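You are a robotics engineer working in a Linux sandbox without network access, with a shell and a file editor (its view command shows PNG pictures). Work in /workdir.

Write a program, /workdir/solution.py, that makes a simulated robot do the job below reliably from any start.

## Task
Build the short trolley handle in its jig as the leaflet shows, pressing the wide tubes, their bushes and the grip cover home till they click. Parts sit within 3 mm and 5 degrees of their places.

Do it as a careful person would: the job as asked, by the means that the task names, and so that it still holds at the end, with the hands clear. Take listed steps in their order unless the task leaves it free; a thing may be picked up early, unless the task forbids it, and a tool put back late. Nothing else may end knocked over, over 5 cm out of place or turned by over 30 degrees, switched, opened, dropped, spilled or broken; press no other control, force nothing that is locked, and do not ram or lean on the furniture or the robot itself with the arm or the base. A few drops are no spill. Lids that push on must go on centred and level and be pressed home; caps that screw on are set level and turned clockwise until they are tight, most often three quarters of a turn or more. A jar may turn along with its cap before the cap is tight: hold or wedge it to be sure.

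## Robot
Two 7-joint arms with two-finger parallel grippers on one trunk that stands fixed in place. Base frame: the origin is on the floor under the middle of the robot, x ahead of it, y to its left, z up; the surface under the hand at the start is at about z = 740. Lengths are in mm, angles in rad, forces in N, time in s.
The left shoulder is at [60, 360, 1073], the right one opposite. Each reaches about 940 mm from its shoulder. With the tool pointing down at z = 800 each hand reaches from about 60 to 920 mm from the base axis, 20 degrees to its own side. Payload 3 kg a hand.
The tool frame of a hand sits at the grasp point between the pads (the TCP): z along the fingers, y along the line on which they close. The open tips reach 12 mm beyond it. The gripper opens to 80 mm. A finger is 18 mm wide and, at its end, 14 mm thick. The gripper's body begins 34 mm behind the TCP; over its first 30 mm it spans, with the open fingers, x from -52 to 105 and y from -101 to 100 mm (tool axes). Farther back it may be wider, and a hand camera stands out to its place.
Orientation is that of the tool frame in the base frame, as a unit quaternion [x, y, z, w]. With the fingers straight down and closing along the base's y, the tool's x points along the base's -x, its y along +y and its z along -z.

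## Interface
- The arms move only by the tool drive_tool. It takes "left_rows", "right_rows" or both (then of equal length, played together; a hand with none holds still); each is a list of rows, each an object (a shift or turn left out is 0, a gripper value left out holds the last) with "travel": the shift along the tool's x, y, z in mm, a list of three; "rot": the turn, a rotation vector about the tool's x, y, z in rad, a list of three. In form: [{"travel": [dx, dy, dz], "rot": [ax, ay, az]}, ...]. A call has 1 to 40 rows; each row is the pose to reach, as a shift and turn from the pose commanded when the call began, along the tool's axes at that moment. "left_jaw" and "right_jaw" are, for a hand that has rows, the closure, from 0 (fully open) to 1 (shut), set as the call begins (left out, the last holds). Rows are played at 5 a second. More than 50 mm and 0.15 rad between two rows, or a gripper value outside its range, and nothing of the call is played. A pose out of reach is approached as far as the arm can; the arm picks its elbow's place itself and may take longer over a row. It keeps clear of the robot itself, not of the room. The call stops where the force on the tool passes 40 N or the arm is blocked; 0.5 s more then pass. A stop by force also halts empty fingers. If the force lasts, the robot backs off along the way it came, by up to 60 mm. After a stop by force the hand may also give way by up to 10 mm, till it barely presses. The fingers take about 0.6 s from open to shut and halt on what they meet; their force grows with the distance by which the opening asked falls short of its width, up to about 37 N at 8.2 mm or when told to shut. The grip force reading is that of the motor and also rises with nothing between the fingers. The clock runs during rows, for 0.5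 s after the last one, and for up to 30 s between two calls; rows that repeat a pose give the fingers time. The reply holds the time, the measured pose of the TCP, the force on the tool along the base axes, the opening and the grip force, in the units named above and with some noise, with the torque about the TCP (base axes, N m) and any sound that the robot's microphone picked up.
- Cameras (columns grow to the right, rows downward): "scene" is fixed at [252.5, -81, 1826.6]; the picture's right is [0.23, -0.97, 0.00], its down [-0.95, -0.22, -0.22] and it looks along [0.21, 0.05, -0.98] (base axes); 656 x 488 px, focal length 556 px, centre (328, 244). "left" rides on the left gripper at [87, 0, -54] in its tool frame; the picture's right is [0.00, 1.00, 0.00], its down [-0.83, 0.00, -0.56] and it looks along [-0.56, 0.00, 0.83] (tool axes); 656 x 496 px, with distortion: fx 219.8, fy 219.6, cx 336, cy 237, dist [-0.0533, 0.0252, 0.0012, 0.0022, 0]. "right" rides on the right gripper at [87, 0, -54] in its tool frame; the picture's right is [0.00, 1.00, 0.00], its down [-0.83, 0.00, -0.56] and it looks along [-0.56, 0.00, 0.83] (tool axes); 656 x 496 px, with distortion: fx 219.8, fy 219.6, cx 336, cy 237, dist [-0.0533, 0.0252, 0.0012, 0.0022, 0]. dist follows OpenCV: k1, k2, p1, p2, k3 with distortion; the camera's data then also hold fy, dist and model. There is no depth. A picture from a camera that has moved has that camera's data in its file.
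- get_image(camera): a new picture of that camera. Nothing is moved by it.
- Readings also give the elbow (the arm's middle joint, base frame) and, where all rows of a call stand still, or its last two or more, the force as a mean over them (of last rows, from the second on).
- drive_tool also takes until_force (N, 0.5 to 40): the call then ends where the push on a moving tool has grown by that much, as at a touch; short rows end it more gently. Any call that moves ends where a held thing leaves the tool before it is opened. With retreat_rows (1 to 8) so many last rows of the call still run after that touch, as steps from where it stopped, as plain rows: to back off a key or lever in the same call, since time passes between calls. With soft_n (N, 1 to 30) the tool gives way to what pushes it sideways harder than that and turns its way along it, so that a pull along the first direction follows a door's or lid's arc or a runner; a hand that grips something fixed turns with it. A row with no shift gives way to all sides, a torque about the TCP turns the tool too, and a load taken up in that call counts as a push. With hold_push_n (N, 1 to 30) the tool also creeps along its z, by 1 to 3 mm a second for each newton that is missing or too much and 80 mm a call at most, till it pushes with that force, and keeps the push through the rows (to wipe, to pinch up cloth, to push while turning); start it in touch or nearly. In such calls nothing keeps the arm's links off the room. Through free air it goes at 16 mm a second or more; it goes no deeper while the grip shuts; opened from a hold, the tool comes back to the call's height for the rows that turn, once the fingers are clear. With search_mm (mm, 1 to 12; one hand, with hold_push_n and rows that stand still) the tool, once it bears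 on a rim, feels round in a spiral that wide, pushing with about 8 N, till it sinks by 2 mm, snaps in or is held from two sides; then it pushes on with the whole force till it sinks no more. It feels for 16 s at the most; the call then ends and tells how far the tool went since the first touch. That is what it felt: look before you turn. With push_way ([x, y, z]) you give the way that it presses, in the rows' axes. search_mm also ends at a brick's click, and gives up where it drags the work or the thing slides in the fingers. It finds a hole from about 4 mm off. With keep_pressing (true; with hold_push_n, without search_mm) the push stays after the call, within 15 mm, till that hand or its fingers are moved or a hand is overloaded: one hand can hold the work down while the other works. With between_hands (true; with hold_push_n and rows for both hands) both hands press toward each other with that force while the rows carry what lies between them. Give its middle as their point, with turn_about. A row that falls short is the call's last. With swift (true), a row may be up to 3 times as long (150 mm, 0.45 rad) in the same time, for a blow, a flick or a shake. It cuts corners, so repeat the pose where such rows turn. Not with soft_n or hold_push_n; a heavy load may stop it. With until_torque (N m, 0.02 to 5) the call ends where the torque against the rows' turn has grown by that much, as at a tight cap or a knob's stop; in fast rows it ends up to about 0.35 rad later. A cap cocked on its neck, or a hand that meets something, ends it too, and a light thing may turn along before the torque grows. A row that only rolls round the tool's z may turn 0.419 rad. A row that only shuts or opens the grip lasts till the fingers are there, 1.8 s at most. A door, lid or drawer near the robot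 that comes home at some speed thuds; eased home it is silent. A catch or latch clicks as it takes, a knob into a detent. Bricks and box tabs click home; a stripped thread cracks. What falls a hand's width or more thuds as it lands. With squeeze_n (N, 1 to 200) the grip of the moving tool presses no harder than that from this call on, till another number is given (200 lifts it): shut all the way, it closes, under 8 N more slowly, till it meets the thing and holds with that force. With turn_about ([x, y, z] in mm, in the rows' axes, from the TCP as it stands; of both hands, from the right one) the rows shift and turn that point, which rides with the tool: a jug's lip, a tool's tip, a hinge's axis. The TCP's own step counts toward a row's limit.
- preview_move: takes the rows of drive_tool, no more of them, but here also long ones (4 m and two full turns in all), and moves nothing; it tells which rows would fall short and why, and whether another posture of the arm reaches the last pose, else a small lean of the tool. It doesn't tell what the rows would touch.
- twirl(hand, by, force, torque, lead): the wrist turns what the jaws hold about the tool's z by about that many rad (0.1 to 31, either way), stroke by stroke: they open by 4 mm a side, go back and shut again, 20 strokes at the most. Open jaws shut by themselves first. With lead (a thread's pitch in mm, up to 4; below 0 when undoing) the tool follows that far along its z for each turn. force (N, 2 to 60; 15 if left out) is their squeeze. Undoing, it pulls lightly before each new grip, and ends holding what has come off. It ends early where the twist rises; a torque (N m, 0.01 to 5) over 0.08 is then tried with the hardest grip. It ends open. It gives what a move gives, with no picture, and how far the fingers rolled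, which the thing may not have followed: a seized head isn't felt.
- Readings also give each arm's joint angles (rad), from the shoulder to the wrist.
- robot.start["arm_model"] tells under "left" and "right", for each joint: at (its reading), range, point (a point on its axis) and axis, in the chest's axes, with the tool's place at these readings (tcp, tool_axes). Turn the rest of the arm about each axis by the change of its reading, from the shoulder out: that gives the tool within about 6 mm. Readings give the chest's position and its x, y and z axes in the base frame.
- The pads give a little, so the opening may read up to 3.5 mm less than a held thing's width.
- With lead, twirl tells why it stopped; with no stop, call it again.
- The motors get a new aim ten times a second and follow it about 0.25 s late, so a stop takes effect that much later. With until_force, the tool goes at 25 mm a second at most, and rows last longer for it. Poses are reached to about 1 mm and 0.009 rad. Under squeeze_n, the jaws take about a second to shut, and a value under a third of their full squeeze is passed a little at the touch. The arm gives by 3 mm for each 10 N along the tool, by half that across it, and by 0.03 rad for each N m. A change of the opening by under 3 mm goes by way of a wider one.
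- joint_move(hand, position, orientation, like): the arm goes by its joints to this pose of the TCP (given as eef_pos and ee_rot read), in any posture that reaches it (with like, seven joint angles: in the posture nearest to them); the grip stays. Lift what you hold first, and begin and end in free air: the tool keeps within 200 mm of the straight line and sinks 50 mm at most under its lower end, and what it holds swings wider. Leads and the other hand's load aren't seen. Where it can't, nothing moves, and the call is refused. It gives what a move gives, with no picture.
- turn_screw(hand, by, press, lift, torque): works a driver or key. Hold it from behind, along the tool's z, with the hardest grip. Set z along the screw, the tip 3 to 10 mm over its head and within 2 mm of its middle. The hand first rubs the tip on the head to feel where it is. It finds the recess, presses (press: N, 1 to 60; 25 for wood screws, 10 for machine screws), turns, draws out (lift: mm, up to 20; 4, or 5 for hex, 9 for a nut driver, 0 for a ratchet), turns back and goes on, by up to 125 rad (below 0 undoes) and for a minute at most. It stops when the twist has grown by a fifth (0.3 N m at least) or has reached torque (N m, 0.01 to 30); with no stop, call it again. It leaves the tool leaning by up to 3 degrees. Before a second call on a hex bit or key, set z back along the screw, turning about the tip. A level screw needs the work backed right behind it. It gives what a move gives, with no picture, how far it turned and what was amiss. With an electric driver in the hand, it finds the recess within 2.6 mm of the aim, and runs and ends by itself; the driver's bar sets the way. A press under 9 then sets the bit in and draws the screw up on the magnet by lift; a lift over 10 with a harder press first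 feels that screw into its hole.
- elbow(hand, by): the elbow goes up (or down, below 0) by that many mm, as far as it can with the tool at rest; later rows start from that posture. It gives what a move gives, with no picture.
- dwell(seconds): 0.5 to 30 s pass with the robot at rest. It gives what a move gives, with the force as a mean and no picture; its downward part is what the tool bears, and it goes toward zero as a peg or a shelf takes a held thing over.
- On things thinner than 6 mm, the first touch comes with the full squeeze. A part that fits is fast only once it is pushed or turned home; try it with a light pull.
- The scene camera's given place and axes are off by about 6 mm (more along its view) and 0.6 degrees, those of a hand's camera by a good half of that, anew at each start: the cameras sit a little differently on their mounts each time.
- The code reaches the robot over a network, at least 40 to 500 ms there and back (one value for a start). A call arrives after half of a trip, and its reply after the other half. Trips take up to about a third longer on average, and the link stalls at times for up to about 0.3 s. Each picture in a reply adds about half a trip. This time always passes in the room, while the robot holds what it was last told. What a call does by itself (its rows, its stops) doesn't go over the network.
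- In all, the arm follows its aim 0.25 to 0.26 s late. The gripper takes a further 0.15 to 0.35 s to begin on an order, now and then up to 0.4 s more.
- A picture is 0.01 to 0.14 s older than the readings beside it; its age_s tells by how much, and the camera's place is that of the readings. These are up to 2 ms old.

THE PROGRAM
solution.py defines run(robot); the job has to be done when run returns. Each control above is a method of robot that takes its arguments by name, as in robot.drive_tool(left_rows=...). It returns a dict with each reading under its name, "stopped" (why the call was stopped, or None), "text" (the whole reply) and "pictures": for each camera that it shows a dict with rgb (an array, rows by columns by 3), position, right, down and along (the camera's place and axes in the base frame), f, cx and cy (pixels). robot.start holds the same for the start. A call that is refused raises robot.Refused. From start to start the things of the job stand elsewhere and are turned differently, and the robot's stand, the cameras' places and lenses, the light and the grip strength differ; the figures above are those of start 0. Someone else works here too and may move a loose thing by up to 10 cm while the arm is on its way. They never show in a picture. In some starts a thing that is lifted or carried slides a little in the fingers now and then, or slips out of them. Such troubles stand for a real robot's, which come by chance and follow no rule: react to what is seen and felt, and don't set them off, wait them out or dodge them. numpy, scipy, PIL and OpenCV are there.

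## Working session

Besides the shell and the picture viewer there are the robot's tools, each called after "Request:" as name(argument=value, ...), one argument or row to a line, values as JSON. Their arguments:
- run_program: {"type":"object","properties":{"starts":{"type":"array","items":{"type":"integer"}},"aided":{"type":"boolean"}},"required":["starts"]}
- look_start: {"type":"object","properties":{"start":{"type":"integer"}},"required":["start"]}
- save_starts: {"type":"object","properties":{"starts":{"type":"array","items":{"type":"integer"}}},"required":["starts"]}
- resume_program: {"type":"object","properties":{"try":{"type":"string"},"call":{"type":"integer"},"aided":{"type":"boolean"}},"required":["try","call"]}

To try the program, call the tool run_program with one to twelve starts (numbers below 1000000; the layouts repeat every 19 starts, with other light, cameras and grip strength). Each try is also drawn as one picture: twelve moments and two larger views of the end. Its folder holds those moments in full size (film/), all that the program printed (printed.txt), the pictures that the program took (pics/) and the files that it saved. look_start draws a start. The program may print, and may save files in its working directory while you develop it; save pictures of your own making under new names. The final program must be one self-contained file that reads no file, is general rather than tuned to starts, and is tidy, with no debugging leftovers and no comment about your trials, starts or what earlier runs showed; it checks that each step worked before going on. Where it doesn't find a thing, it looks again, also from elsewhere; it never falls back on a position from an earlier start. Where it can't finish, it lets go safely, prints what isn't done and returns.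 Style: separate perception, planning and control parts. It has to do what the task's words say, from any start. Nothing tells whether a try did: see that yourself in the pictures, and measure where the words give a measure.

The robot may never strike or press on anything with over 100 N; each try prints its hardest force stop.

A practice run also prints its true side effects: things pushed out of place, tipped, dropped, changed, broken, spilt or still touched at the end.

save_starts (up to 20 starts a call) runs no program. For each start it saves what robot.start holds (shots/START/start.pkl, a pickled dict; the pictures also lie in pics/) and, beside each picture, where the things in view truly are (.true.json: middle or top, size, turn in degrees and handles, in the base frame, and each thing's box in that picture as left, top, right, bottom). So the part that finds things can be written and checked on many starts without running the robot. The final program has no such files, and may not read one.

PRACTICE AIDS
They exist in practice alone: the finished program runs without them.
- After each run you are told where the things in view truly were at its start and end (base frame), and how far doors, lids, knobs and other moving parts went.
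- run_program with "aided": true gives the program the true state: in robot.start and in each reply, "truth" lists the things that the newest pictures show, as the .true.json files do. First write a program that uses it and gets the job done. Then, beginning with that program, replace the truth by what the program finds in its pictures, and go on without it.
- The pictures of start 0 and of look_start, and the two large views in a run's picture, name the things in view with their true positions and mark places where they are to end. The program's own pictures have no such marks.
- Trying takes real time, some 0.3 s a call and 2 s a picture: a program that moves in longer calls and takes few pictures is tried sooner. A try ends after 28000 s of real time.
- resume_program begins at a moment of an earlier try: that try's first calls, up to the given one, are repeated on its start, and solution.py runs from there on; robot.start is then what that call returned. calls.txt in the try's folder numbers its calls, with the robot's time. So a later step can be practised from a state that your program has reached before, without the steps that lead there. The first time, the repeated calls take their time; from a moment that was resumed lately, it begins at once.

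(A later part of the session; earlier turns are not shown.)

```bash
cd /workdir; cat src/50_plan.py
```

```text
# ======================================================================
# Planning: room, ways, viewpoints and grasps
# ======================================================================

# The shut hand: blocks, the spacing of points on them, their way on opening, side margin's number, margin below.
HAND = [*(([Block((18, 14), (-5.5, 12), at=(0, 7 * side))], 4, side, 0, 1) for side in BOTH),
        *(([Block((22, 17), (-34, -5), at=(0, 18.5 * side))], 6, side, 1, 2) for side in BOTH),
        ([Block((40, 206), (-115, -34), 10), Block((25, 34), (-88, -45), at=(-40, 0))], 10, 0, 3, 4),
        ([Block((50, 190), (-160, -115), 20), cylinder(90, (-160, -108))], 14, 0, 3, 5),
        ([Block((34, 28), (-86, -48), at=(95, 0)), Block((60, 16), (-104, -68), at=(52, 0))], 14, 0, 5, 10)]
HULL = np.array([[*point, *rest] for blocks, step, *rest in HAND for block in blocks for point in block.skin(step)])
PADS = HULL[(HULL[:, 4] == 0) & (HULL[:, 2] > 11.9)]
CORNERS = HULL[ConvexHull(HULL[:, :3]).vertices]


class Terrain:
    """The height of everything on the table, spread sideways by each of a few margins."""

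    CELL, LOW, SIZE = 2.0, np.array([150.0, -800.0]), np.array([540, 860])
    MARGINS = (0, 2, 4, 6, 8, 12, 16, 20, 24, 30)
    TIGHTNESS = (np.inf, 3.0, 1.5, 0.5, 0.2)

    def __init__(self, world, *but, floor=TABLE):
        points = np.vstack([world.clutter, *(thing.skin(1.8) for thing in world.things(*but))])
        points[:, 2] += min(floor - TABLE, 40)
        tops = [np.full(self.SIZE, floor, np.float32)]
        np.maximum.at(tops[0], self.cells(points), points[:, 2].astype(np.float32))
        for more in np.diff(self.MARGINS):
            width = 2 * int(more / self.CELL) + 1
            tops.append(cv2.dilate(tops[-1], cv2.getStructuringElement(cv2.MORPH_ELLIPSE, (width, width))))
        self.tops = np.array(tops)

    def cells(self, points):
        cells = np.clip((points[..., :2] - self.LOW) / self.CELL, 0, self.SIZE - 1).astype(int)
        return cells[..., 0], cells[..., 1]

    def depth(self, points, margin):
        """How far the deepest of the points lies under the tops, for each set of points."""
        return (self.tops[(np.minimum(margin, len(self.tops) - 1), *self.cells(points))] - points[..., 2]).max(-1)

    def room(self, places, height):
        """How far the places lie from anything that stands higher than that over the table."""
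        low = (self.tops[2] < TABLE + height).astype(np.uint8)
        return cv2.distanceTransform(low, cv2.DIST_L2, 5)[self.cells(places)] * self.CELL

    @staticmethod
    def hull_at(tools, openings, hull):
        spread = np.multiply.outer(np.broadcast_to(openings, len(tools)) / 2, hull[:, 3])
        return carry(tools, hull[:, :3]) + spread[..., None] * tools[:, None, :3, 1] - hull[:, 5:] * Z

    def hand_depth(self, tools, openings, margin=0, hull=HULL):
        return self.depth(self.hull_at(tools, openings, hull), hull[:, 4].astype(int) + margin)

    def tightness(self, tools, openings):
        """A cost for how near the hand comes to anything; infinite where it touches."""
        points, costs = self.hull_at(tools, openings, HULL), np.zeros(len(tools))
        for margin, cost in enumerate(self.TIGHTNESS):
            free = np.flatnonzero(costs == 0)
            costs[free[self.depth(points[free], HULL[:, 4].astype(int) + margin) > 0]] = cost
        return costs


def lift_needed(hand, terrain, tools):
    """By how much each pose must rise for hand, arm and load to travel well clear of everything."""
    depths = [terrain.hand_depth(tools, hand.opening, 5),
              terrain.depth(hand.arm.underside(hand.arm.postures(tools)[0]), 9),
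              *(terrain.depth(carry(tools @ inverse(hand.grasp), held.shape.skin(8)), 5) for held in hand.held())]
    return np.max(depths, 0) + HEADROOM


def clear_over(hand, terrain, tool):
    return shift(z=max(lift_needed(hand, terrain, tool[None])[0], 0)) @ tool


def route(hand, terrain, goal):
    """The corners of a clear way that ends at the goal, or as near above it as is clear."""
    start, goal = clear_over(hand, terrain, hand.aim), clear_over(hand, terrain, goal)
    way = hand.arm.between(start, goal, np.linspace(0, 1, 3 * len(hand.arm.line(start, goal, 40))))
    lifts = lift_needed(hand, terrain, way)
    height = np.max(way[:, 2, 3] + lifts, where=lifts > 1, initial=0)
    corners = [hand.aim, at_height(start, max(height, start[2, 3])), at_height(goal, max(height, goal[2, 3])), goal]
    return [b for a, b in zip(corners, corners[1:]) if np.abs(a - b).max() > 1e-6] or [goal]


def strain(hand, terrain, tools, openings, lift=0.0):
    """A cost for each pose of this hand; infinite where it touches, or can't reach it or rise from it."""
    arm, costs = hand.arm, np.full(len(tools), np.inf)
    near = np.flatnonzero(arm.within_reach(tools))
    costs[near] = terrain.tightness(tools[near], np.broadcast_to(openings, len(tools))[near])
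    for rise in {0.0, lift}:
        free = np.flatnonzero(np.isfinite(costs))
        if len(free):
            postures, reached = arm.postures(shift(z=rise) @ tools[free])
            spare = np.minimum(postures - arm.limits[0], arm.limits[1] - postures).min(1)
            reached &= terrain.depth(arm.underside(postures), 8) < -5
            costs[free] += np.where(reached, 2 * np.maximum(0.4 - spare, 0), np.inf)
    for failed in hand.failures:
        costs += AWKWARD * np.exp(-np.sum(((tools - failed) / [0.25, 0.25, 0.25, 20]) ** 2, (1, 2)))
    return costs + awkwardness(arm, tools)


def awkwardness(arm, tools):
    lean = np.arccos(np.clip(-tools[:, 2, 2], -1, 1))
    across = np.maximum(-arm.outward * tools[:, 1, 3], 0)
    return 1.5 * lean ** 2 + 0.05 * arm.wrist_turn(tools) ** 2 + (across / 300) ** 2


def outlooks(hand, terrain, target, distance, count, taken=()):
    """Clear tool poses from which the camera sees the target, as unlike each other as may be."""
    tools, ranges = [], []
    for yaw, pitch, aside, more in lattice(np.arange(0, 360, 30) * DEG, np.array([-15, 0, 18]) * DEG,
                                           (-0.5, 0, 0.5), (0, 50, 120)):
        tool = aimed((0, 0, 0), yaw, pitch)
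        ray = np.array([aside, -0.3, 1])
        tools.append(shift(*target - carry(tool @ hand.mount, ray / length(ray) * (distance + more))) @ tool)
        ranges.append(more)
    tools, ranges = np.array(tools), np.array(ranges)
    costs = strain(hand, terrain, tools, hand.opening) + ranges / 50
    usable = np.isfinite(costs) & (terrain.hand_depth(tools, hand.opening, 5) < -HEADROOM) & (tools[:, 0, 3] > 330)
    tools, costs = tools[usable], costs[usable]

    def aspect(poses):
        sight = (poses @ hand.mount)[:, :3, 3] - target
        return np.c_[sight / length(sight)[:, None], 0.4 * poses[:, :2, 1]]

    chosen = []
    for _ in range(min(count, len(tools))):
        others = np.array([*taken, *chosen] or [hand.tool])
        unlike = length(aspect(tools)[:, None] - aspect(others)).min(1)
        worth = np.minimum(unlike, 0.75) if len(taken) + len(chosen) else -unlike
        chosen.append(tools[np.argmax(worth - 0.25 * costs)])
    chosen.sort(key=hand.arm.wrist_turn)
    turns = [abs(hand.arm.wrist_turn(tool) - hand.arm.wrist_turn(hand.tool)) for tool in chosen]
    return chosen[::-1] if chosen and turns[-1] < turns[0] else chosen


PITCHES = np.array([0, 6, -6, 13, -13, 24, -24, 35, -35, 45, -45]) * DEG
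PAD = lattice(np.linspace(-8, 8, 9), [0], np.linspace(-4.5, 11, 8))
PAD_BORDER = lattice(np.linspace(-11, 11, 7), [0], np.linspace(-7.5, 13, 7))


@dataclass
class Grasps:
    """Tool poses in a part's frame, with the part's width between the pads and a cost for each."""

    poses: np.ndarray
    widths: np.ndarray
    costs: np.ndarray


def pinch(shape, poses, axis):
    """Centres poses that close along an axis of the shape. Gives them, the widths, and where the pads bear."""
    border, rest = carry(poses, PAD_BORDER), np.arange(3) != axis
    met = np.array([np.all(np.abs(border - b.centre)[..., rest] <= b.half[rest], -1).any(1) for b in shape.blocks]).T
    faces = [side * np.max(np.where(met, [side * b.centre[axis] + b.half[axis] for b in shape.blocks], -99), 1)
             for side in BOTH]
    poses[:, axis, 3] = np.mean(faces, 0)
    pad, bearing = carry(poses, PAD), []
    for side, face in zip(BOTH, faces):
        pad[..., axis] = (face - 0.3 * side)[:, None]
        bearing.append(shape.holds(pad.reshape(-1, 3)).reshape(pad.shape[:2]) >= 0)
    return poses, faces[0] - faces[1], bearing[0] & bearing[1]


def grasps_of(thing):
    """The ways of taking the thing from above between flat or round sides."""
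    shape, found = thing.shape, []
    upright = shape.round and abs(thing.pose[2, 2]) > 0.9
    spins = np.arange(0, 180, 22.5) * DEG if upright else [shape.round * np.arctan2(*thing.pose[2, 1::-1])]
    for spin, axis in itertools.product(spins, [1] if shape.round else range(3)):
        part = thing.pose @ turn(Z * spin)
        if abs(part[2, axis]) > 0.6 or shape.size[axis] > FULL_OPENING - 20:
            continue
        steps = np.clip(shape.size / 20, 1.5, 9)
        counts = np.where((np.arange(3) == axis) | (np.arange(3) == 0) & upright, 0, (shape.size / 2 + 8) // steps)
        spots = carry(part, shape.centre + steps * lattice(*(np.arange(-n, n + 1) for n in counts)))
        closing = part[:3, axis]
        down = (closing[2] * closing - Z) / length(closing[:2])
        turns = np.array([np.transpose([np.cross(side * closing, down), side * closing, down]) @ turn(Y * pitch)[:3, :3]
                          for side in BOTH for pitch in PITCHES])
        turns = np.repeat(turns, len(spots), 0)
        tools = stack(turns, np.resize(spots, (len(turns), 3)) - turns @ PAD.mean(0))
        sunk = TABLE + TIP_GAP - Terrain.hull_at(tools, shape.size[axis] + SLACKS[-1], PADS)[..., 2].min(1)
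        tools[:, :3, 3] += np.maximum(sunk, 0)[:, None] * down / down[2]
        poses, widths, bearing = pinch(shape, inverse(part) @ tools[sunk < 2.5], axis)
        found.append((turn(Z * spin) @ poses, widths, bearing))
    if not found:
        return Grasps(np.zeros((0, 4, 4)), np.zeros(0), np.zeros(0))
    poses, widths, bearing = map(np.concatenate, zip(*found))
    area = bearing.sum(1)
    off_middle = np.abs(bearing @ PAD[:, 0]) / np.maximum(area, 1)
    overhang = length((poses[:, :3, 3] - shape.balance) * [1, 1, 0.15])
    costs = 3 * (1 - area / max(area.max(initial=0), 1)) + off_middle / 3 + overhang / 15
    firm = area > 0.3 * area.max(initial=0)
    return Grasps(poses[firm], widths[firm], costs[firm])


@dataclass
class Plan:
    """A part's way from where it lies to where it is let go."""

    hand: object
    thing: Thing
    grasp: np.ndarray       # the tool's pose in the part's frame
    width: float
    opening: float
    goal: np.ndarray        # the part's pose when it is let go
    cost: float
    step: Step = None       # the step that it completes, if the goal is the part's seat
    relay: object = None    # how the other hand takes the part, if the goal is in the air
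    rough: bool = False     # the pads meet corners of the part, which may turn between them
    shove: bool = False     # the shut fingers push the part along instead of holding it


def cost_of(plan):
    return plan.cost if plan else 30.0


class Planner:
    """Chooses a hand, a grasp and a goal for one part. Given `holder`, that hand has it already."""

    def __init__(self, world, hands, thing, holder=None):
        self.world, self.thing, self.holder = world, thing, holder
        self.hands = [holder] if holder else hands
        self.after = Terrain(world, thing)
        self.before = self.after if holder else Terrain(world)
        self.grasps = (Grasps(holder.grasp[None], np.array([holder.opening]), np.zeros(1)) if holder
                       else grasps_of(thing))
        self.picks = thing.pose @ self.grasps.poses
        self.usable = np.flatnonzero(
            bool(holder) | (self.before.hand_depth(self.picks, self.grasps.widths + SLACKS[-1], 0, PADS) < 0))
        self.takings = {hand: np.full((len(self.picks), len(SLACKS)), np.nan) for hand in self.hands}

    def taking(self, hand, grasps):
        """The cost of taking the part with each of these grasps and each slack of the fingers."""
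        costs = self.takings[hand]
        new = np.unique(grasps[np.isnan(costs[grasps, 0])])
        for k, slack in enumerate(SLACKS if len(new) else ()):
            costs[new, k] = 0 if self.holder else k * 0.3 + strain(
                hand, self.before, self.picks[new], self.grasps.widths[new] + slack, 130)
        return costs[grasps]

    def shortlist(self, hand):
        """The cheapest way of each kind in which this hand can take the part, as plans without a goal."""
        costs = np.vstack([self.taking(hand, some) + self.grasps.costs[some, None]
                           for some in np.array_split(self.usable, len(self.usable) // 300 + 1)])
        kinds, plans = [0.4, 0.4, 0.4, self.thing.shape.size.max() / 11], {}
        for k in np.argsort(costs.min(1))[:np.isfinite(costs.min(1)).sum()]:
            grasp, width = self.grasps.poses[self.usable[k]], self.grasps.widths[self.usable[k]]
            plan = Plan(hand, self.thing, grasp, width, width + SLACKS[costs[k].argmin()], None, costs[k].min())
            plans.setdefault(tuple(np.rint(grasp / kinds).flat), plan)
        return list(plans.values())

    def choose(self, grasps, goals, costs, step=None):
        """The cheapest plan among pairs of a grasp's number and a goal, or None."""
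        ends = shift(z=2 * bool(self.holder)) @ goals @ self.grasps.poses[grasps]
        openings = self.grasps.widths[grasps] + SLACKS[-1]
        options = np.flatnonzero(ends[:, 2, 2] < -np.cos(MOST_LEAN))
        options = np.concatenate([some[self.after.hand_depth(ends[some], openings[some], 0, PADS) < 0]
                                  for some in np.array_split(options, len(options) // 5000 + 1)])
        best, lift = None, step.entry + 2 * HEADROOM if step else 80
        for hand in self.hands:
            near = options[hand.arm.within_reach(ends[options]) & hand.arm.within_reach(self.picks[grasps[options]])]
            if not len(near):
                continue
            own = self.grasps.costs[grasps] + costs
            least = own[near] + awkwardness(hand.arm, ends[near])
            least += 0 if self.holder else awkwardness(hand.arm, self.picks[grasps[near]])
            order = np.argsort(least)
            for batch in np.array_split(order, len(order) // 200 + 1):
                if best and least[batch[0]] > best.cost - 0.3:
                    break
                some = near[batch]
                some = some[np.isfinite(self.taking(hand, grasps[some]).min(1))]
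                if not len(some):
                    continue
                taking = self.taking(hand, grasps[some])
                total = own[some] + taking.min(1) + strain(hand, self.after, ends[some], openings[some], lift)
                k, option = total.argmin(), some[total.argmin()]
                if total[k] < (best.cost if best else np.inf):
                    width = self.grasps.widths[grasps[option]]
                    best = Plan(hand, self.thing, self.grasps.poses[grasps[option]], width,
                                width + SLACKS[taking[k].argmin()], goals[option], total[k], step)
        return best

    def to_seat(self, step):
        """A plan that takes the part straight to its seat."""
        shape, seat = self.thing.shape, self.world.frame @ step.seat
        spins = np.array([0, 30, -30, 90] if shape.round else [0]) * DEG
        ways = [(rise, spin, S) for rise in np.unique(np.linspace(0, step.drop, 5))
                for spin in spins for S in shape.symmetries]
        goals = np.array([shift(z=rise) @ seat @ turn(Z * spin) @ S for rise, spin, S in ways])
        costs = np.array([rise / (step.drop + 1) + 0.5 * abs(spin) for rise, spin, _ in ways])
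        grasps, chosen = lattice(self.usable, np.arange(len(ways))).T
        goals = goals[chosen]
        if shape.round:
            closing = self.grasps.poses[grasps, :3, 1]
            back = Rotation.from_rotvec(np.outer(np.arctan2(closing[:, 0], closing[:, 1]), Z)).as_matrix()
            goals = goals @ stack(back, 0 * closing)
        return self.choose(grasps, goals, costs[chosen], step)

    def free_spots(self):
        """Places on the table with much room round them, easy to reach and not far from the part."""
        final = Terrain(self.world.supposing(len(STEPS), self.world.loose), self.thing)
        places = Terrain.LOW + Terrain.CELL * lattice(*(np.arange(0, count, 4) for count in Terrain.SIZE))
        room = np.minimum(self.after.room(places, 1), self.world.inland(places) - 30)
        reach = np.min([np.abs(length(places - hand.arm.shoulder[:2]) - 560) for hand in self.hands], 0)
        worth = (np.minimum(room, self.thing.shape.radius + 50) + 0.6 * np.minimum(final.room(places, 50), 140)
                 - np.maximum(reach - 110, 0) - 0.08 * length(places - self.thing.centre[:2]))
        spots = []
        for _ in range(4):
            spots.append(places[worth.argmax()])
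            worth[length(places - spots[-1]) < 90] = -np.inf
        return spots

    def to_table(self, rest):
        """A plan that sets the part down on a free place, so that it comes to lie in this rest."""
        shape, size = self.thing.shape, np.abs(rest[:3, :3]) @ self.thing.shape.size
        tilt = 0.45 * np.arctan2(size[:2].min(), size[2])
        pitches = np.array([aimed((0, 0, 0), 0, pitch) for pitch in np.union1d(PITCHES, np.arange(-50, 51, 5) * DEG)])
        grasps, chosen = lattice(self.usable, np.arange(len(pitches))).T
        parts = pitches[chosen] @ np.linalg.inv(self.grasps.poses)[grasps]
        if shape.round:
            off = np.abs(np.arcsin(np.minimum(np.abs(parts[:, 2, 2]), 1)) - np.arcsin(min(abs(rest[2, 2]), 1)))
        else:
            ups = np.array([(rest @ S)[2, :3] for S in shape.symmetries])
            off = np.arccos(np.clip((parts[:, 2, :3] @ ups.T).max(1), -1, 1))
        grasps, parts, off = grasps[off < tilt], parts[off < tilt], off[off < tilt]
        parts[:, :2, 3] -= carry(parts, [shape.centre])[:, 0, :2]
        parts[:, 2, 3] += TABLE - carry(parts, shape.corners)[..., 2].min(1)
        order = np.argsort(self.grasps.costs[grasps] + 20 * off)
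        lowest = Terrain.hull_at(parts @ self.grasps.poses[grasps], self.grasps.widths[grasps], CORNERS)[..., 2].min(1)
        order = order[lowest[order] > TABLE][:1500]
        takings = np.min([self.taking(hand, grasps[order]).min(1) for hand in self.hands], 0)
        total = takings + self.grasps.costs[grasps[order]] + 20 * off[order]
        order = order[np.argsort(total)[:min(np.isfinite(total).sum(), 40)]]
        if not len(order):
            return None
        places = [(rank, shift(*spot) @ turn(Z * yaw)) for rank, spot in enumerate(self.free_spots())
                  for yaw in np.arange(0, 360, 30) * DEG]
        goals = np.concatenate([place @ parts[order] for _, place in places])
        costs = np.concatenate([20 * off[order] + 0.3 * rank for rank, _ in places])
        clear = self.after.depth(carry(goals, shape.skin(12)), 6) < 0.5
        return self.choose(np.tile(grasps[order], len(places))[clear], goals[clear], costs[clear])


def fouls(others, openings, other_openings, hull, margin):
    """For poses of another hand in this one's frame: whether it is in the way of this one's coming or going."""
    points, hit = Terrain.hull_at(others, other_openings, hull * [1, 1, 1, 1, 1, 0]), np.zeros(len(others), bool)
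    for blocks, _, side, more, _ in HAND:
        for block in blocks:
            x, y, z = np.moveaxis(points - block.centre, -1, 0)
            wide, deep, high = block.half + margin + 2 * more
            hit |= np.any((np.abs(x) < wide) & (np.abs(y - side * openings[:, None] / 2) < deep) & (z < high), 1)
    return hit


def pairings(gives, takes):
    """Pairs of grasps that two hands can have at once, cheap ones first: cost, both plans, the taker's grasp."""
    shape = gives[0].thing.shape
    ways = np.array([turn(Z * spin) @ S for spin in (0, np.pi / 2)[:1 + shape.round] for S in shape.symmetries])
    i, j, way = lattice(*(np.arange(len(some)) for some in (gives, takes, ways))).T
    (given, give_openings, give_costs), (taken, take_openings, take_costs) = (
        [np.array(column)[k] for column in zip(*((plan.grasp, plan.opening, plan.cost) for plan in plans))]
        for plans, k in ((gives, i), (takes, j)))
    taken, costs = ways[way] @ taken, give_costs + take_costs
    relative = np.linalg.inv(given) @ taken

    def apart(some, hull, margin):
        some = some[~fouls(relative[some], give_openings[some], take_openings[some], hull, margin)]
        return some[~fouls(np.linalg.inv(relative[some]), take_openings[some], give_openings[some], hull, margin)]

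    order, found = np.argsort(costs), []
    order = order[relative[order, 2, 2] < 0.2]
    for batch in np.array_split(order, len(order) // 1000 + 1):
        clear = apart(apart(batch, HULL[::12], 3)[:60], HULL, 3)
        for margin in (8, 20):
            costs[np.setdiff1d(clear, apart(clear, HULL, margin))] += 1.5
        found += list(clear[np.argsort(costs[clear])[:4]])
        if len(found) > 40:
            break
    return [(costs[k], gives[i[k]], takes[j[k]], taken[k]) for k in sorted(found, key=lambda k: costs[k])]


def meeting(terrain, ahead, giver, relative):
    """The giver's best pose, about so far ahead, for meeting the other hand `relative` to it, and the cost."""
    facing = pose(Rotation.align_vectors([-giver.arm.outward * Y], [Z - relative[:3, 2]])[0].as_matrix())
    tools = np.array([shift(x, 0, MEETING_HEIGHT) @ turn([tilt, 0, yaw]) @ turn(Y * roll) @ facing for x, yaw, tilt, roll
                      in lattice((ahead - 60, ahead + 30), (-0.4, 0, 0.4), (-0.4, 0, 0.4), np.arange(0, 360, 30) * DEG)])
    costs = sum(strain(hand, terrain, tools @ own @ shift(z=-back), 40)
                for hand, own in ((giver, np.eye(4)), (giver.other, relative)) for back in (0, STAND_OFF))
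    return tools[costs.argmin()], 0.15 * costs.min()


def plan_handover(world, hands, planner):
    """A plan in which one hand holds the part out to the other, which can take it to its seat; or None."""
    step, part, plans = STEPS[len(world.built)], planner.thing, []
    seated = Thing(part.shape, shift(z=step.drop) @ world.seated(step).pose)
    there = Planner(world.supposing(len(world.built), [seated, *(t for t in world.loose if t is not part)]), hands, seated)
    for giver in planner.hands:
        gives, takes = planner.shortlist(giver), there.shortlist(giver.other)
        for cost, give, take, grasp in pairings(gives, takes)[:8] if gives and takes else ():
            tool, more = meeting(planner.after, world.jig.centre[0], giver, inverse(give.grasp) @ grasp)
            plans.append(replace(give, goal=tool @ inverse(give.grasp), cost=cost + more, relay=replace(take, grasp=grasp)))
    return min((plan for plan in plans if np.isfinite(plan.cost)), key=cost_of, default=None)


def onward_cost(world, hands, plan, done):
    """What it would cost to take the part to its seat from where the plan sets it down."""
    moved = Thing(plan.thing.shape, plan.goal)
    then = world.supposing(done, [moved, *(other for other in world.loose if other is not plan.thing)])
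    return 3 - 2 * moved.uprightness + cost_of(Planner(then, hands, moved).to_seat(STEPS[done]))


def plan_part(world, hands, part, holder=None):
    """The next move for the part whose turn it is: to its seat, or first to where it is better to take."""
    done, planner = len(world.built), Planner(world, hands, part, holder)
    plans = [planner.to_seat(STEPS[done])]
    if cost_of(plans[0]) > AWKWARD:
        for detour in filter(None, map(planner.to_table, part.shape.rests)):
            detour.cost += onward_cost(world, hands, detour, done)
            plans.append(detour)
    if min(map(cost_of, plans)) > 2.5 * AWKWARD:
        plans.append(plan_handover(world, hands, planner))
    if not holder and min(map(cost_of, plans)) > 4 * AWKWARD:
        plans.append(plan_rough(world, hands, part) or plan_shove(world, hands, part))
    log('options', *[p and round(p.cost, 1) for p in plans])  # DEV
    return min(filter(None, plans), key=cost_of, default=None)


def plan_aside(world, hands, part, holder=None):
    """A move that sets the part down on a free place, if it can the way up that it is now; or None."""
    rests = sorted(part.shape.rests, key=lambda T: -max((T @ S)[2, :3] @ part.pose[2, :3] for S in part.shape.symmetries))
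    return next(filter(None, map(Planner(world, hands, part, holder).to_table, [*rests, part.pose])), None)


def plan_rough(world, hands, part):
    """A move to a free place for a part that lies askew, planned for a box round it; or None."""
    lengthwise = part.pose[:3, part.shape.size.argmax()]
    across = turn(Z * np.arctan2(lengthwise[1], lengthwise[0]))[:3, 1]
    frame = pose(np.transpose([lengthwise, across, np.cross(lengthwise, across)]), part.centre)
    low, high = np.quantile(carry(inverse(frame), part.skin(5)), (0, 1), 0)
    size = high - low
    box = Thing(Shape(part.shape.name, part.shape.colour, [Block(size, (0, size[2]))], reversible=True),
                frame @ shift(*(low + high)[:2] / 2, low[2]))
    others = [other for other in world.loose if other is not part]
    plan = plan_aside(world.supposing(len(world.built), [box, *others]), hands, box)
    into = inverse(box.pose) @ part.pose
    return plan and replace(plan, thing=part, grasp=inverse(into) @ plan.grasp, goal=plan.goal @ into,
                            cost=plan.cost + 2 * AWKWARD, rough=True)


def strokes(world, terrain, part):
    """For each heading, the shift along the table that gives the part the most room, and the room gained."""
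    ways = np.array([turn(Z * heading)[:3, 0] for heading in np.arange(0, 360, 10) * DEG])
    shifts = ways[:, None] * np.arange(0, 121, 8)[:, None]
    moved = part.skin(4) + shifts[:, :, None]
    buried = np.mean(terrain.tops[(0, *terrain.cells(moved))] > moved[..., 2] + 2, -1)
    free = np.logical_and.accumulate((buried < buried[:, :1] + 0.03) & (world.inland(moved).min(-1) > 50), 1)
    room = np.mean(np.minimum(terrain.room(moved, 50), 140) + 2 * np.minimum(terrain.room(moved, 1), 30), -1)
    gains = np.where(free, room - room[:, :1] - 0.1 * length(shifts), 0)
    return [(some[gain.argmax()], gain.max()) for some, gain in zip(shifts, gains) if gain.max() > 5]


def pushers(part, way):
    """Tool poses with the shut fingers right behind the part, in line with its balance point."""
    skin, balance = part.skin(4), carry(part.pose, part.shape.balance)
    lane = skin[np.abs((skin - balance) @ np.cross(Z, way)) < 8]
    rear = lane[lane @ way < np.min(lane @ way) + 4]
    x, y, _ = balance + way * (np.min((rear - balance) @ way) - 20)
    heights = np.maximum(np.linspace(rear[:, 2].min() - 2, rear[:, 2].max() - 4, 4), TABLE + 1.5)
    return np.array([aimed((x, y, z + 9 * abs(np.sin(pitch))), np.arctan2(way[1], way[0]) + yaw, pitch) @ shift(z=-12)
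                     for z, yaw, pitch in lattice(np.unique(heights), np.arange(0, 360, 30) * DEG, PITCHES[:7])])


def plan_shove(world, hands, part):
    """A stroke of the shut fingers that pushes the part out to where there is more room; or None."""
    before, after, plans = Terrain(world), Terrain(world, part), []
    for stroke, gain in strokes(world, after, part):
        tools = pushers(part, stroke / length(stroke))
        for share in np.linspace(0, 1, 12):
            tools = tools[after.hand_depth(shift(*share * stroke) @ tools, 0) < 0]
        for hand in hands if len(tools) else ():
            costs = strain(hand, before, tools, 0, 130) + strain(hand, after, shift(*stroke) @ tools, 0)
            costs += 5 * AWKWARD + (tools[:, 2, 3] - part.centre[2] - gain) / 10
            plans.append(Plan(hand, part, inverse(part.pose) @ tools[costs.argmin()], 0, 0, shift(*stroke) @ part.pose,
                              costs.min(), shove=True))
    return min((plan for plan in plans if np.isfinite(plan.cost)), key=cost_of, default=None)


def plan_rescue(world, hands, part):
    """A move away from the jig for a part that the handle would wall in before its turn, or None."""
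    turns = {step.shape: k for k, step in enumerate(STEPS)}
    done, (x, y, _) = turns[part.shape], np.abs(carry(inverse(world.frame), part.centre))
    if np.hypot(max(x - 95, 0), y) > 150 or done == len(world.built):
        return None
    then = world.supposing(done, [other for other in world.loose if other is part or turns[other.shape] > done])
    later = cost_of(Planner(then, hands, part).to_seat(STEPS[done]))
    if later < AWKWARD:
        return None
    plan = plan_aside(world, hands, part)
    log('rescue', part, later, cost_of(plan))  # DEV
    return plan if plan and plan.cost + onward_cost(then, hands, plan, done) < later else None
```

```bash
cd /workdir; cat src/35_find.py
```

```text
# ======================================================================
# Perception: finding things
# ======================================================================

def alike(colour):
    """The colours that can be taken for this one."""
    own = np.array(COLOURS[colour])
    return [name for name, other in COLOURS.items() if colour == "coil"
            or np.all(np.minimum(own, other)[:, 1] + COLOUR_BLUR / 2 > np.maximum(own, other)[:, 0])]


def plausibility(thing):
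    """Its merit, with a little more for lying level and the right way up."""
    return thing.merit + 0.04 * thing.level + 0.04 * thing.upright


def oddness(thing, others):
    """How much speaks against a pose: cutting into other things, or resting on nothing."""
    skin = thing.shape.skin(3)
    skin = carry(thing.pose, skin[thing.shape.holds(skin, 0.5) >= 0])
    cuts, gaps = [np.mean(skin[:, 2] < TABLE - 2)], [skin[:, 2].min() - TABLE]
    for other in others:
        if length(other.centre - thing.centre) < other.shape.radius + thing.shape.radius:
            cuts.append(np.mean(other.shape.holds(carry(inverse(other.pose), skin), -1) >= 0) + thing.overlaps(other))
            if not thing.level:
                gaps.append(cKDTree(other.skin(4)).query(skin[::3], distance_upper_bound=30)[0].min())
    return min(8 * max(cuts), 0.25 + max(cuts)) + np.clip((min(gaps) - 3) / 40, 0, 0.4)


def tried(guess, views, others, reaches):
    """The guess fitted to the views, its merit lessened by what speaks against its pose."""
    fit = refit(guess, views, others, reaches=reaches)
    fit.merit -= oddness(fit, others) if fit.shape in PARTS else 0
    return fit


def variants(thing, any_pose):
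    """The thing, and the thing turned in each way in which it would fill about the same space."""
    shape, found = thing.shape, [thing]
    lengthwise = np.eye(3)[shape.size.argmax()]
    heading = [np.arctan2(*(T[:3, :3] @ lengthwise)[1::-1]) for T in (thing.pose, *shape.rests)]
    options = [Thing(shape, shift(*thing.centre[:2], TABLE) @ turn(Z * (heading[0] - own + yaw)) @ rest)
               for rest, own in zip(shape.rests, heading[1:]) for yaw in np.arange(0, 360, 30) * DEG]
    if any_pose:
        turns = [*map(pose, Rotation.create_group("O").as_matrix()),
                 *(turn(axis * angle) for axis in (X, Y, Z) for angle in np.arange(30, 360, 30) * DEG)]
        options += [Thing(shape, thing.pose @ about(shape.centre, T), False) for T in turns]
    for new in options:
        stray = np.abs(carry(inverse(thing.pose) @ new.pose, shape.corners) - shape.centre) - shape.size / 2
        if stray.max() < 14 and all(old.level != new.level or shape.turn_between(old.pose, new.pose) > 15 * DEG
                                    for old in found):
            found.append(new)
    return found


def polish(thing, views, others, any_pose):
    """The best fit among the thing's variants."""
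    rough = sorted((tried(guess, views[:3], others, (4, 2.5)) for guess in variants(thing, any_pose)), key=plausibility)
    fine = [tried(guess, views, others, (2.5, 2, 1.5)) for guess in rough[-4:]]
    log('    polish', *sorted(fine, key=plausibility)[::-1][:3])  # DEV
    return max(fine, key=plausibility)


class Finder:
    """Searches a patch of the table, seen in several views, for things that aren't known yet."""

    CELL = 3.0

    def __init__(self, views, middle, reach):
        self.views, self.low = views, np.array([*np.subtract(middle[:2], reach), TABLE + self.CELL / 2])
        self.count = tuple(int(2 * half / self.CELL) + 1 for half in reach)
        self.places = (self.low[:2] + self.CELL * lattice(*map(np.arange, self.count))).reshape(*self.count, 2)
        self.allowed = np.ones(self.count, bool)
        self.random = np.random.default_rng(0)
        self.weights = []
        for view in views:
            rays = view.rays(lattice(*map(np.arange, view.size[::-1]))[:, ::-1]) @ view.camera[:3, :3].T
            nearness = np.maximum(-rays[:, 2] / length(rays), 0) * 350 / (view.camera[2, 3] - TABLE)
            weight = np.minimum(nearness, 1.3).reshape(view.size[::-1]) ** 2 * ~view.cover(view.screens([]))
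            self.weights.append(weight.astype(np.float32))

    def volume(self, images, height):
        """The mean of the views' images for each cell up to that height, indexed by x, y, z."""
        sums = np.zeros((int(height / self.CELL) + 1, *self.count, 2), np.float32)
        for view, weight, image in zip(self.views, self.weights, images):
            pair = np.dstack([weight * image, weight])
            into = view.lens @ (inverse(view.camera) @ shift(*self.low))[:3] * [*[self.CELL] * 3, 1]
            for k, layer in enumerate(sums):
                layer += cv2.warpPerspective(pair, np.c_[into[:, 1], into[:, 0], into[:, 3] + k * into[:, 2]],
                                             self.count[::-1], flags=cv2.INTER_NEAREST | cv2.WARP_INVERSE_MAP)
        return np.moveaxis(sums[..., 0] / (sums[..., 1] + 0.4), 0, 2)

    def evidence(self, colour, known, height):
        """The volume of a colour's evidence, less what the known things account for."""
        images = [np.minimum(view.evidence(colour), ~view.cover(view.screens(known), alike(colour)))
                  for view in self.views]
        return self.volume(images, height)

    def values(self, volume, points):
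        cells = np.rint((points - self.low) / self.CELL).astype(int)
        return volume[tuple(np.moveaxis(np.clip(cells, 0, np.array(volume.shape) - 1), -1, 0))]

    def scores(self, shape, volumes, poses):
        """How well the shape fills the evidence at each pose."""
        filled, lowest = [], []
        for colour, volume in volumes.items():
            points = carry(poses, shape.matter[colour])
            filled.append(self.values(volume, points))
            lowest.append(points[..., 2].min(1))
        halo = carry(poses, shape.halo)
        spill = np.maximum(self.values(volumes[shape.colour], halo), 0) * (halo[..., 2] > TABLE)
        sunk = np.maximum(TABLE - 1 - np.min(lowest, 0), 0)
        return np.hstack(filled).mean(1) - 0.6 * spill.mean(1) - 0.05 * sunk

    def seeds(self, volume, count, rejected):
        """Centres of the most promising cells, some way apart and away from the rejected guesses."""
        smooth = ndimage.uniform_filter(volume, 2, mode="nearest")
        untried = np.all([self.allowed, *(length(self.places - guess.centre[:2]) > 55 for guess in rejected)], 0)
        cells = np.argwhere((smooth > 0.15) & untried[..., None])
        cells = cells[np.argsort(-smooth[tuple(cells.T)])]
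        first = np.unique(cells[:, :2] // 4, axis=0, return_index=True)[1]
        return self.low + self.CELL * cells[np.sort(first)[:count]]

    def climb(self, shape, volumes, poses, freedom, keep):
        """Improves the best poses by random steps. Gives the best ones that lie apart, with their scores."""
        scores = np.concatenate([self.scores(shape, volumes, some)
                                 for some in np.array_split(poses, len(poses) // 2000 + 1)])
        for count, size in ((120, 8), (120, 6), (80, 4), (60, 3), (50, 2), (40, 1.5), (40, 1)):
            poses = poses[np.argsort(-scores)]
            squares = np.unique(carry(poses, [shape.centre])[:, 0, :2] // 60, axis=0, return_inverse=True)[1].ravel()
            rivals = np.cumsum(squares[:, None] == np.arange(squares.max() + 1), 0)[np.arange(len(poses)), squares]
            poses = poses[rivals <= count // 6][:count]
            steps = self.random.normal(size=(len(poses), 16, 6)) * freedom * size
            steps[:, 0] = 0
            steps, tried = steps.reshape(-1, 6), np.repeat(poses, 16, 0)
            centres = carry(tried, [shape.centre])[:, 0] + steps[:, :3]
            tried[:, :3, :3] = Rotation.from_rotvec(steps[:, 3:] / shape.radius).as_matrix() @ tried[:, :3, :3]
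            tried[:, :3, 3] = centres - tried[:, :3, :3] @ shape.centre
            scores = self.scores(shape, volumes, tried).reshape(-1, 16)
            poses, scores = tried[scores.argmax(1) + 16 * np.arange(len(poses))], scores.max(1)
        chosen, centres = [], carry(poses, [shape.centre])[:, 0]
        for k in np.argsort(-scores):
            if all(length(centres[k] - centres[j]) > 0.4 * shape.radius + 6 for j in chosen):
                chosen.append(k)
        return [(scores[k], poses[k]) for k in chosen[:keep]]

    def guesses(self, shape, known, level, rejected=()):
        """Likely poses of the shape, as things: at rest on the table, or else in any pose."""
        height = max(carry(T, np.vstack([shape.halo, *shape.matter.values()]))[:, 2].max() for T in shape.rests)
        if not level:
            height = max(t.skin(50)[:, 2].max() for t in known if t.shape is not LEAFLET) - TABLE + 60
        volumes = {colour: self.evidence(colour, known, height) for colour in shape.matter if colour != "metal"}
        seeds = self.seeds(volumes[shape.colour], 500 if level else 60, rejected)
        if not len(seeds):
            return []
        if level:
            yaws = np.linspace(0, 2 * np.pi, 2 * int(min(shape.radius, 100) / 8) + 5, endpoint=False)
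            families = [np.array([shift(z=TABLE) @ turn(Z * yaw) @ T for yaw in yaws]) for T in shape.rests]
        else:
            families = [np.array([pose(R, -R @ shape.centre) for R in Rotation.random(120, self.random).as_matrix()])
                        for _ in range(3)]
        freedom, found = np.array([1, 1, 0, 0, 0, 1]) if level else np.full(6, 0.8), []
        for family in families:
            poses = np.tile(family, (len(seeds), 1, 1))
            poses[:, :3, 3] += np.repeat(seeds * (freedom[:3] > 0), len(family), 0)
            found += self.climb(shape, volumes, poses, freedom, 3)
        found.sort(key=lambda guess: -guess[0])
        return [Thing(shape, T, level, score) for score, T in found[:6] if score > 0.4 * found[0][0] > 0.02]

    def find(self, shape, known, any_pose=False, rejected=(), hints=()):
        """The likeliest thing of this shape, fitted to the pictures; one without merit if there is none."""
        best = max([Thing(shape, np.eye(4)),
                    *(tried(hint, best_views(hint, self.views, known, 4), known, (4, 2.5, 1.5)) for hint in hints
                      if all(length(hint.centre - other.centre) > 15 for other in rejected))], key=plausibility)
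        for level in (True, False)[:1 + any_pose]:
            seen = list(rejected)
            for enough in (SURE, LIKELY, DOUBTFUL):
                if best.merit > enough:
                    break
                found = [tried(guess, best_views(guess, self.views, known, 4), known, (5, 2.5))
                         for guess in self.guesses(shape, known, level, seen)]
                seen += found
                for guess in sorted(found, key=plausibility, reverse=True)[:3]:
                    if guess.merit > best.merit - 0.15 and length(guess.centre - best.centre) > 12:
                        if shape in PARTS:
                            guess = polish(guess, best_views(guess, self.views, known, 5), known, not level)
                        if all(length(guess.centre - other.centre) > 15 for other in rejected):
                            best = max(best, guess, key=plausibility)
        log('    ?', best)  # DEV
        return best

    def table_outline(self):
        """The corners of the largest stretch of bare table in the patch."""
        bare = self.volume([view.shares["table"] / np.float32(255) for view in self.views], 0)[..., 0] > 0.25
        labels, _ = ndimage.label(ndimage.binary_opening(bare, iterations=4))
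        largest = labels == np.bincount(labels.ravel())[1:].argmax() + 1
        return cv2.convexHull(self.places[largest].astype(np.float32))[:, 0]

    def clutter(self, known):
        """The top points of whatever stands on the table besides the known things."""
        images = [np.minimum(1 - view.shares["table"] / np.float32(127.5), ~view.cover(view.screens(known)))
                  for view in self.views]
        layers = np.cumprod(self.volume(images, 130) > 0.55, 2).sum(2)
        layers = ndimage.grey_opening(layers, 3)
        return np.c_[self.places[layers > 1], TABLE + self.CELL * layers[layers > 1]]


def calibrate(hands, views, marks, things, reaches):
    """Fits the places of the cameras on the hands, and those of the marks on the table, to the views."""
    def mount(hand, x):
        return hand.mount @ twist(x[6 * hands.index(hand):])

    def placed(mark, x):
        dx, dy, yaw = x[6 * len(hands):].reshape(-1, 3)[marks.index(mark)]
        return about(mark.centre, twist([dx, dy, 0, 0, 0, yaw])) @ mark.pose

    sights = [(view, mark.shape, lambda x, v=view, mark=mark: inverse(v.tool @ mount(v.hand, x)) @ placed(mark, x),
               view.screens([thing for thing in things if thing is not mark]))
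              for view in views for mark in marks if length(view.camera[:3, 3] - mark.centre) < 450]
    x = fit_edges(sights, [4, 4, 8, 0.008, 0.008, 0.008] * len(hands) + [8, 8, 0.05] * len(marks), reaches)
    for mark in marks:
        mark.pose = placed(mark, x)
    for hand in hands:
        hand.mount = mount(hand, x)


class World:
    """What is known of the table and the things on it."""

    def __init__(self):
        self.jig, self.fixtures = None, []
        self.loose, self.built = [], []
        self.frame = None                   # of the handle, which has some play in the jig
        self.clutter = np.zeros((0, 3))
        self.sides = np.array([[0.0, 0.0, -1e4]])
        self.clues = []                     # places from which parts have gone
        self.hints = []                     # poses in which a part that has gone may well turn up
        self.doubts = []                    # guesses that did not look right from near by

    def things(self, *but):
        return [thing for thing in (*self.fixtures, *self.built, *self.loose) if thing not in but]

    def parts(self, shape):
        return [part for part in self.loose if part.shape is shape]

    def inland(self, places):
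        """How far the places lie from the table's edge."""
        return -(places[..., :2] @ self.sides[:, :2].T + self.sides[:, 2]).max(-1)

    def missing(self, shape):
        return sum(step.shape is shape for step in STEPS) - sum(thing.shape is shape for thing in self.things())

    @property
    def incomplete(self):
        return any(map(self.missing, PARTS))

    @property
    def floor(self):
        """The height up to which there may be things that aren't known."""
        return TABLE + (260 if self.frame is None else 110 if self.incomplete else 0)

    def seated(self, step):
        return Thing(step.shape, self.frame @ step.seat, False)

    def in_seat(self, part, step, height):
        """Whether the part stands in the step's seat, at most so high over it."""
        seated = self.seated(step)
        offset = part.centre - seated.centre
        return (part.shape is step.shape and length(offset[:2]) < 2.5 and offset[2] < height
                and part.shape.turn_between(part.pose, seated.pose) < 5 * DEG)

    def supposing(self, done, loose):
        """The world as it would be with so many steps done and these loose parts."""
        other = copy.copy(self)
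        other.built, other.loose = [*map(self.seated, STEPS[:done])], loose
        return other

    def find_jig(self, views):
        found = Finder(views, *WORK_AREA).guesses(JIG, [], True)
        if found and found[0].merit > 0.2:
            self.jig = found[0]
            self.fixtures.append(self.jig)

    def finder(self, views, *patch):
        """A finder that looks for parts on the table and within the arms' reach."""
        finder = Finder(views, *patch)
        finder.allowed = (self.inland(finder.places) > 0) & (length(np.abs(finder.places) - SHOULDER) < 960)
        return finder

    def take_stock(self, views):
        """Finds the table's edges, the leaflet, the stands, and the parts that are plain to see."""
        finder = Finder(views, *WORK_AREA)
        self.sides = ConvexHull(finder.table_outline()).equations
        for shape in (LEAFLET, TUBE_STAND, SPRING_STAND):
            found = finder.find(shape, self.things())
            if found.merit > DOUBTFUL:
                self.fixtures.append(self.fill_stand(found, views) if shape is TUBE_STAND else found)
        near = self.finder(views, *WORK_AREA)
        for shape in PARTS:
            while self.missing(shape) and (found := near.find(shape, self.things())).merit > LIKELY and found.upright:
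                self.add(found)
        clutter = finder.clutter(self.things())
        self.clutter, self.frame = clutter[self.inland(clutter) > 5], self.jig.pose

    def fill_stand(self, stand, views):
        """Settles which way round the tube stand is, and adds the parts that stand in it."""
        views, ways = best_views(stand, views, self.things(), 6), []
        for half_turn in TUBE_STAND.symmetries:
            parts = [Thing(shape, stand.pose @ half_turn @ slot, False) for shape, slot in STAND_SLOTS]
            way = refit(Thing(TUBE_STAND, stand.pose @ half_turn), views, self.things() + parts)
            parts = [refit(part, views, [way, *(other for other in parts if other is not part)],
                           [3, 3, 0, 0.05, 0.05, 0.03], reaches=(5, 2.5, 1.5)) for part in parts]
            ways.append([way, *parts])
        stand, *parts = max(ways, key=lambda way: sum(thing.merit for thing in way))
        log('stand', stand, *parts)  # DEV
        self.loose += [part for part in parts if part.merit > DOUBTFUL]
        return stand

    def review(self, guess, views):
        """Settles how a guessed part lies, and keeps it if the views bear it out."""
        part = polish(guess, views, self.things(), any_pose=True)
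        log('review', guess, '->', part)  # DEV
        if part.merit > LIKELY:
            self.add(part)
        else:
            self.doubts.append(part)

    def give_benefit(self, shape):
        """Takes the best of the doubtful guesses for a part that is nowhere else."""
        guesses = [thing for thing in self.doubts if thing.shape is shape and thing.merit > DOUBTFUL]
        if guesses:
            self.add(max(guesses, key=plausibility))

    def add(self, thing):
        """Notes a part that has been found; one that has slid home by itself counts as built."""
        log('found', thing)  # DEV
        step = STEPS[min(len(self.built), len(STEPS) - 1)]
        home = self.frame is not None and self.in_seat(thing, step, 2.5)
        (self.built if home and not step.clicks else self.loose).append(self.seated(step) if home else thing)
        gaps, _ = cKDTree(thing.skin(5)[:, :2]).query(self.clutter[:, :2])
        self.clutter = self.clutter[gaps > 15]

    def lose(self, thing, place):
        log('lose', thing, place)  # DEV
        self.loose = [other for other in self.loose if other is not thing]
        self.clues.append(place)
        self.hints.append(thing)

    def suspect(self, finder, shape):
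        """The likeliest guess for a missing part that has not been looked into yet."""
        doubts, hints = ([thing for thing in some if thing.shape is shape] for some in (self.doubts, self.hints))
        return finder.find(shape, self.things(), True, doubts, hints[-6:])

    def recheck(self, views, place):
        """Fits anew the loose parts near a place where something has happened, and drops those that have gone."""
        for part in [part for part in self.loose if length((part.centre - place)[:2]) < 200]:
            showing = best_views(part, views, self.things(part), 3)
            fit = refit(part, showing, self.things(part), [6, 6, 0, 0, 0, 0.2], reaches=(5, 2.5, 1.5))
            if fit.merit > LIKELY and length(fit.centre - part.centre) > 1.5:
                part.pose = fit.pose
            elif len(showing) == 3 and fit.merit < min(DOUBTFUL, part.merit / 2):
                self.lose(part, part.centre)

    def update(self, part, views):
        """Fits a loose part to new views. False if the last of them doesn't show it near its place."""
        others = self.things(part)
        best = refit(part, views, others, None if part.level else [3, 3, 0.5, 0.05, 0.05, 0.05])
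        last = likeness(best, views[-1:], others)
        log('update', best, 'moved', best.centre - part.centre, 'last', last, DEBUG['like'])  # DEV
        part.pose, part.merit = best.pose, best.merit
        if min(last, best.merit) < DOUBTFUL and part in self.loose:
            self.lose(part, part.centre)
        return part in self.loose

    def audit(self, view, held):
        """Drops the loose parts in whose place the view shows bare table."""
        for thing in self.loose:
            if length(view.camera[:3, 3] - thing.centre) < 25 * min(thing.shape.size) + 100:
                seen = matter_seen(thing, view, view.screens(self.things(thing) + held))
                if len(seen) > 60 and seen.mean() < -0.6:
                    self.lose(thing, thing.centre)

    def sits(self, part, views):
        """Whether the views show a built part in its seat, and not higher up."""
        merits = [likeness(Thing(part.shape, shift(z=rise) @ part.pose), views, self.things(part))
                  for rise in (0, 3, 6, 9, 14, 20, 30)]
        log('confirm', np.array(merits))  # DEV
        return merits[0] > max(0.12 if part.shape is ROD else 0.26, max(merits) - 0.05)

    def measure_handle(self, views):
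        """Fits the place of the parts in the jig, as one piece."""
        seats = [inverse(self.frame) @ part.pose for part in self.built]
        sights = [(view, part.shape, lambda x, into=inverse(view.camera) @ self.frame, seat=seat: into @ twist(x) @ seat,
                   view.screens(self.things(part)))
                  for view in views for part, seat in zip(self.built, seats) if not part.shape.round]
        self.frame = self.frame @ twist(fit_edges(sights, [1, 1, 0, 0, 0, 0.01], (2.5, 1.5)))
        for part, seat in zip(self.built, seats):
            part.pose = self.frame @ seat
        log('frame', self.frame)  # DEV


def measure_grasp(hand, views):
    """The tool's pose in the frame of the held part, whose weight may have slid or turned it between the pads."""
    held, closing = hand.held()[0], hand.tool[:3, 1]
    down = closing[2] * closing - Z + 0.1 * hand.tool[:3, 2]
    down /= length(down)
    frame = pose(np.transpose([np.cross(closing, down), closing, down]))
    pads = carry(hand.tool, 3 * Z)

    def fitted(slide, angle):
        guess = Thing(held.shape, shift(*slide * down) @ about(pads, turn(closing * angle)) @ held.pose, False)
        free = angle != 0 or len(views) > 1
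        fit = refit(guess, views, [], [0.5 * free, 0.3, 2, 0, 0.05 * free, 0], frame, reaches=(5, 3, 2, 1.5))
        fit.merit = matches(fit, views, []) @ np.array([0.2, 0.8]) - 0.15 * bool(angle)
        _, across, lifted = (held.centre - fit.centre) @ frame[:3, :3]
        fit.pose = shift(*closing * across + down * max(lifted, 0) * (not free)) @ fit.pose
        return fit

    angles = np.unique(np.sign(hand.overhang) * np.array([0, 5, 13, 25]) * DEG)
    best = max((fitted(slide, angle) for slide in (0, 4, 9, 15) for angle in angles),
               key=lambda fit: fit.merit - 0.004 * length(fit.centre - held.centre))
    d = untwist(inverse(hand.tool) @ best.pose @ hand.grasp)  # DEV
    log('grasp', best.merit, 'SLID' * int(length(d[:3]) > 1.5 or abs(d[4]) > DEG), np.r_[d[[0, 2]], d[4] / DEG].round(1))  # DEV
    return inverse(best.pose) @ hand.tool
```

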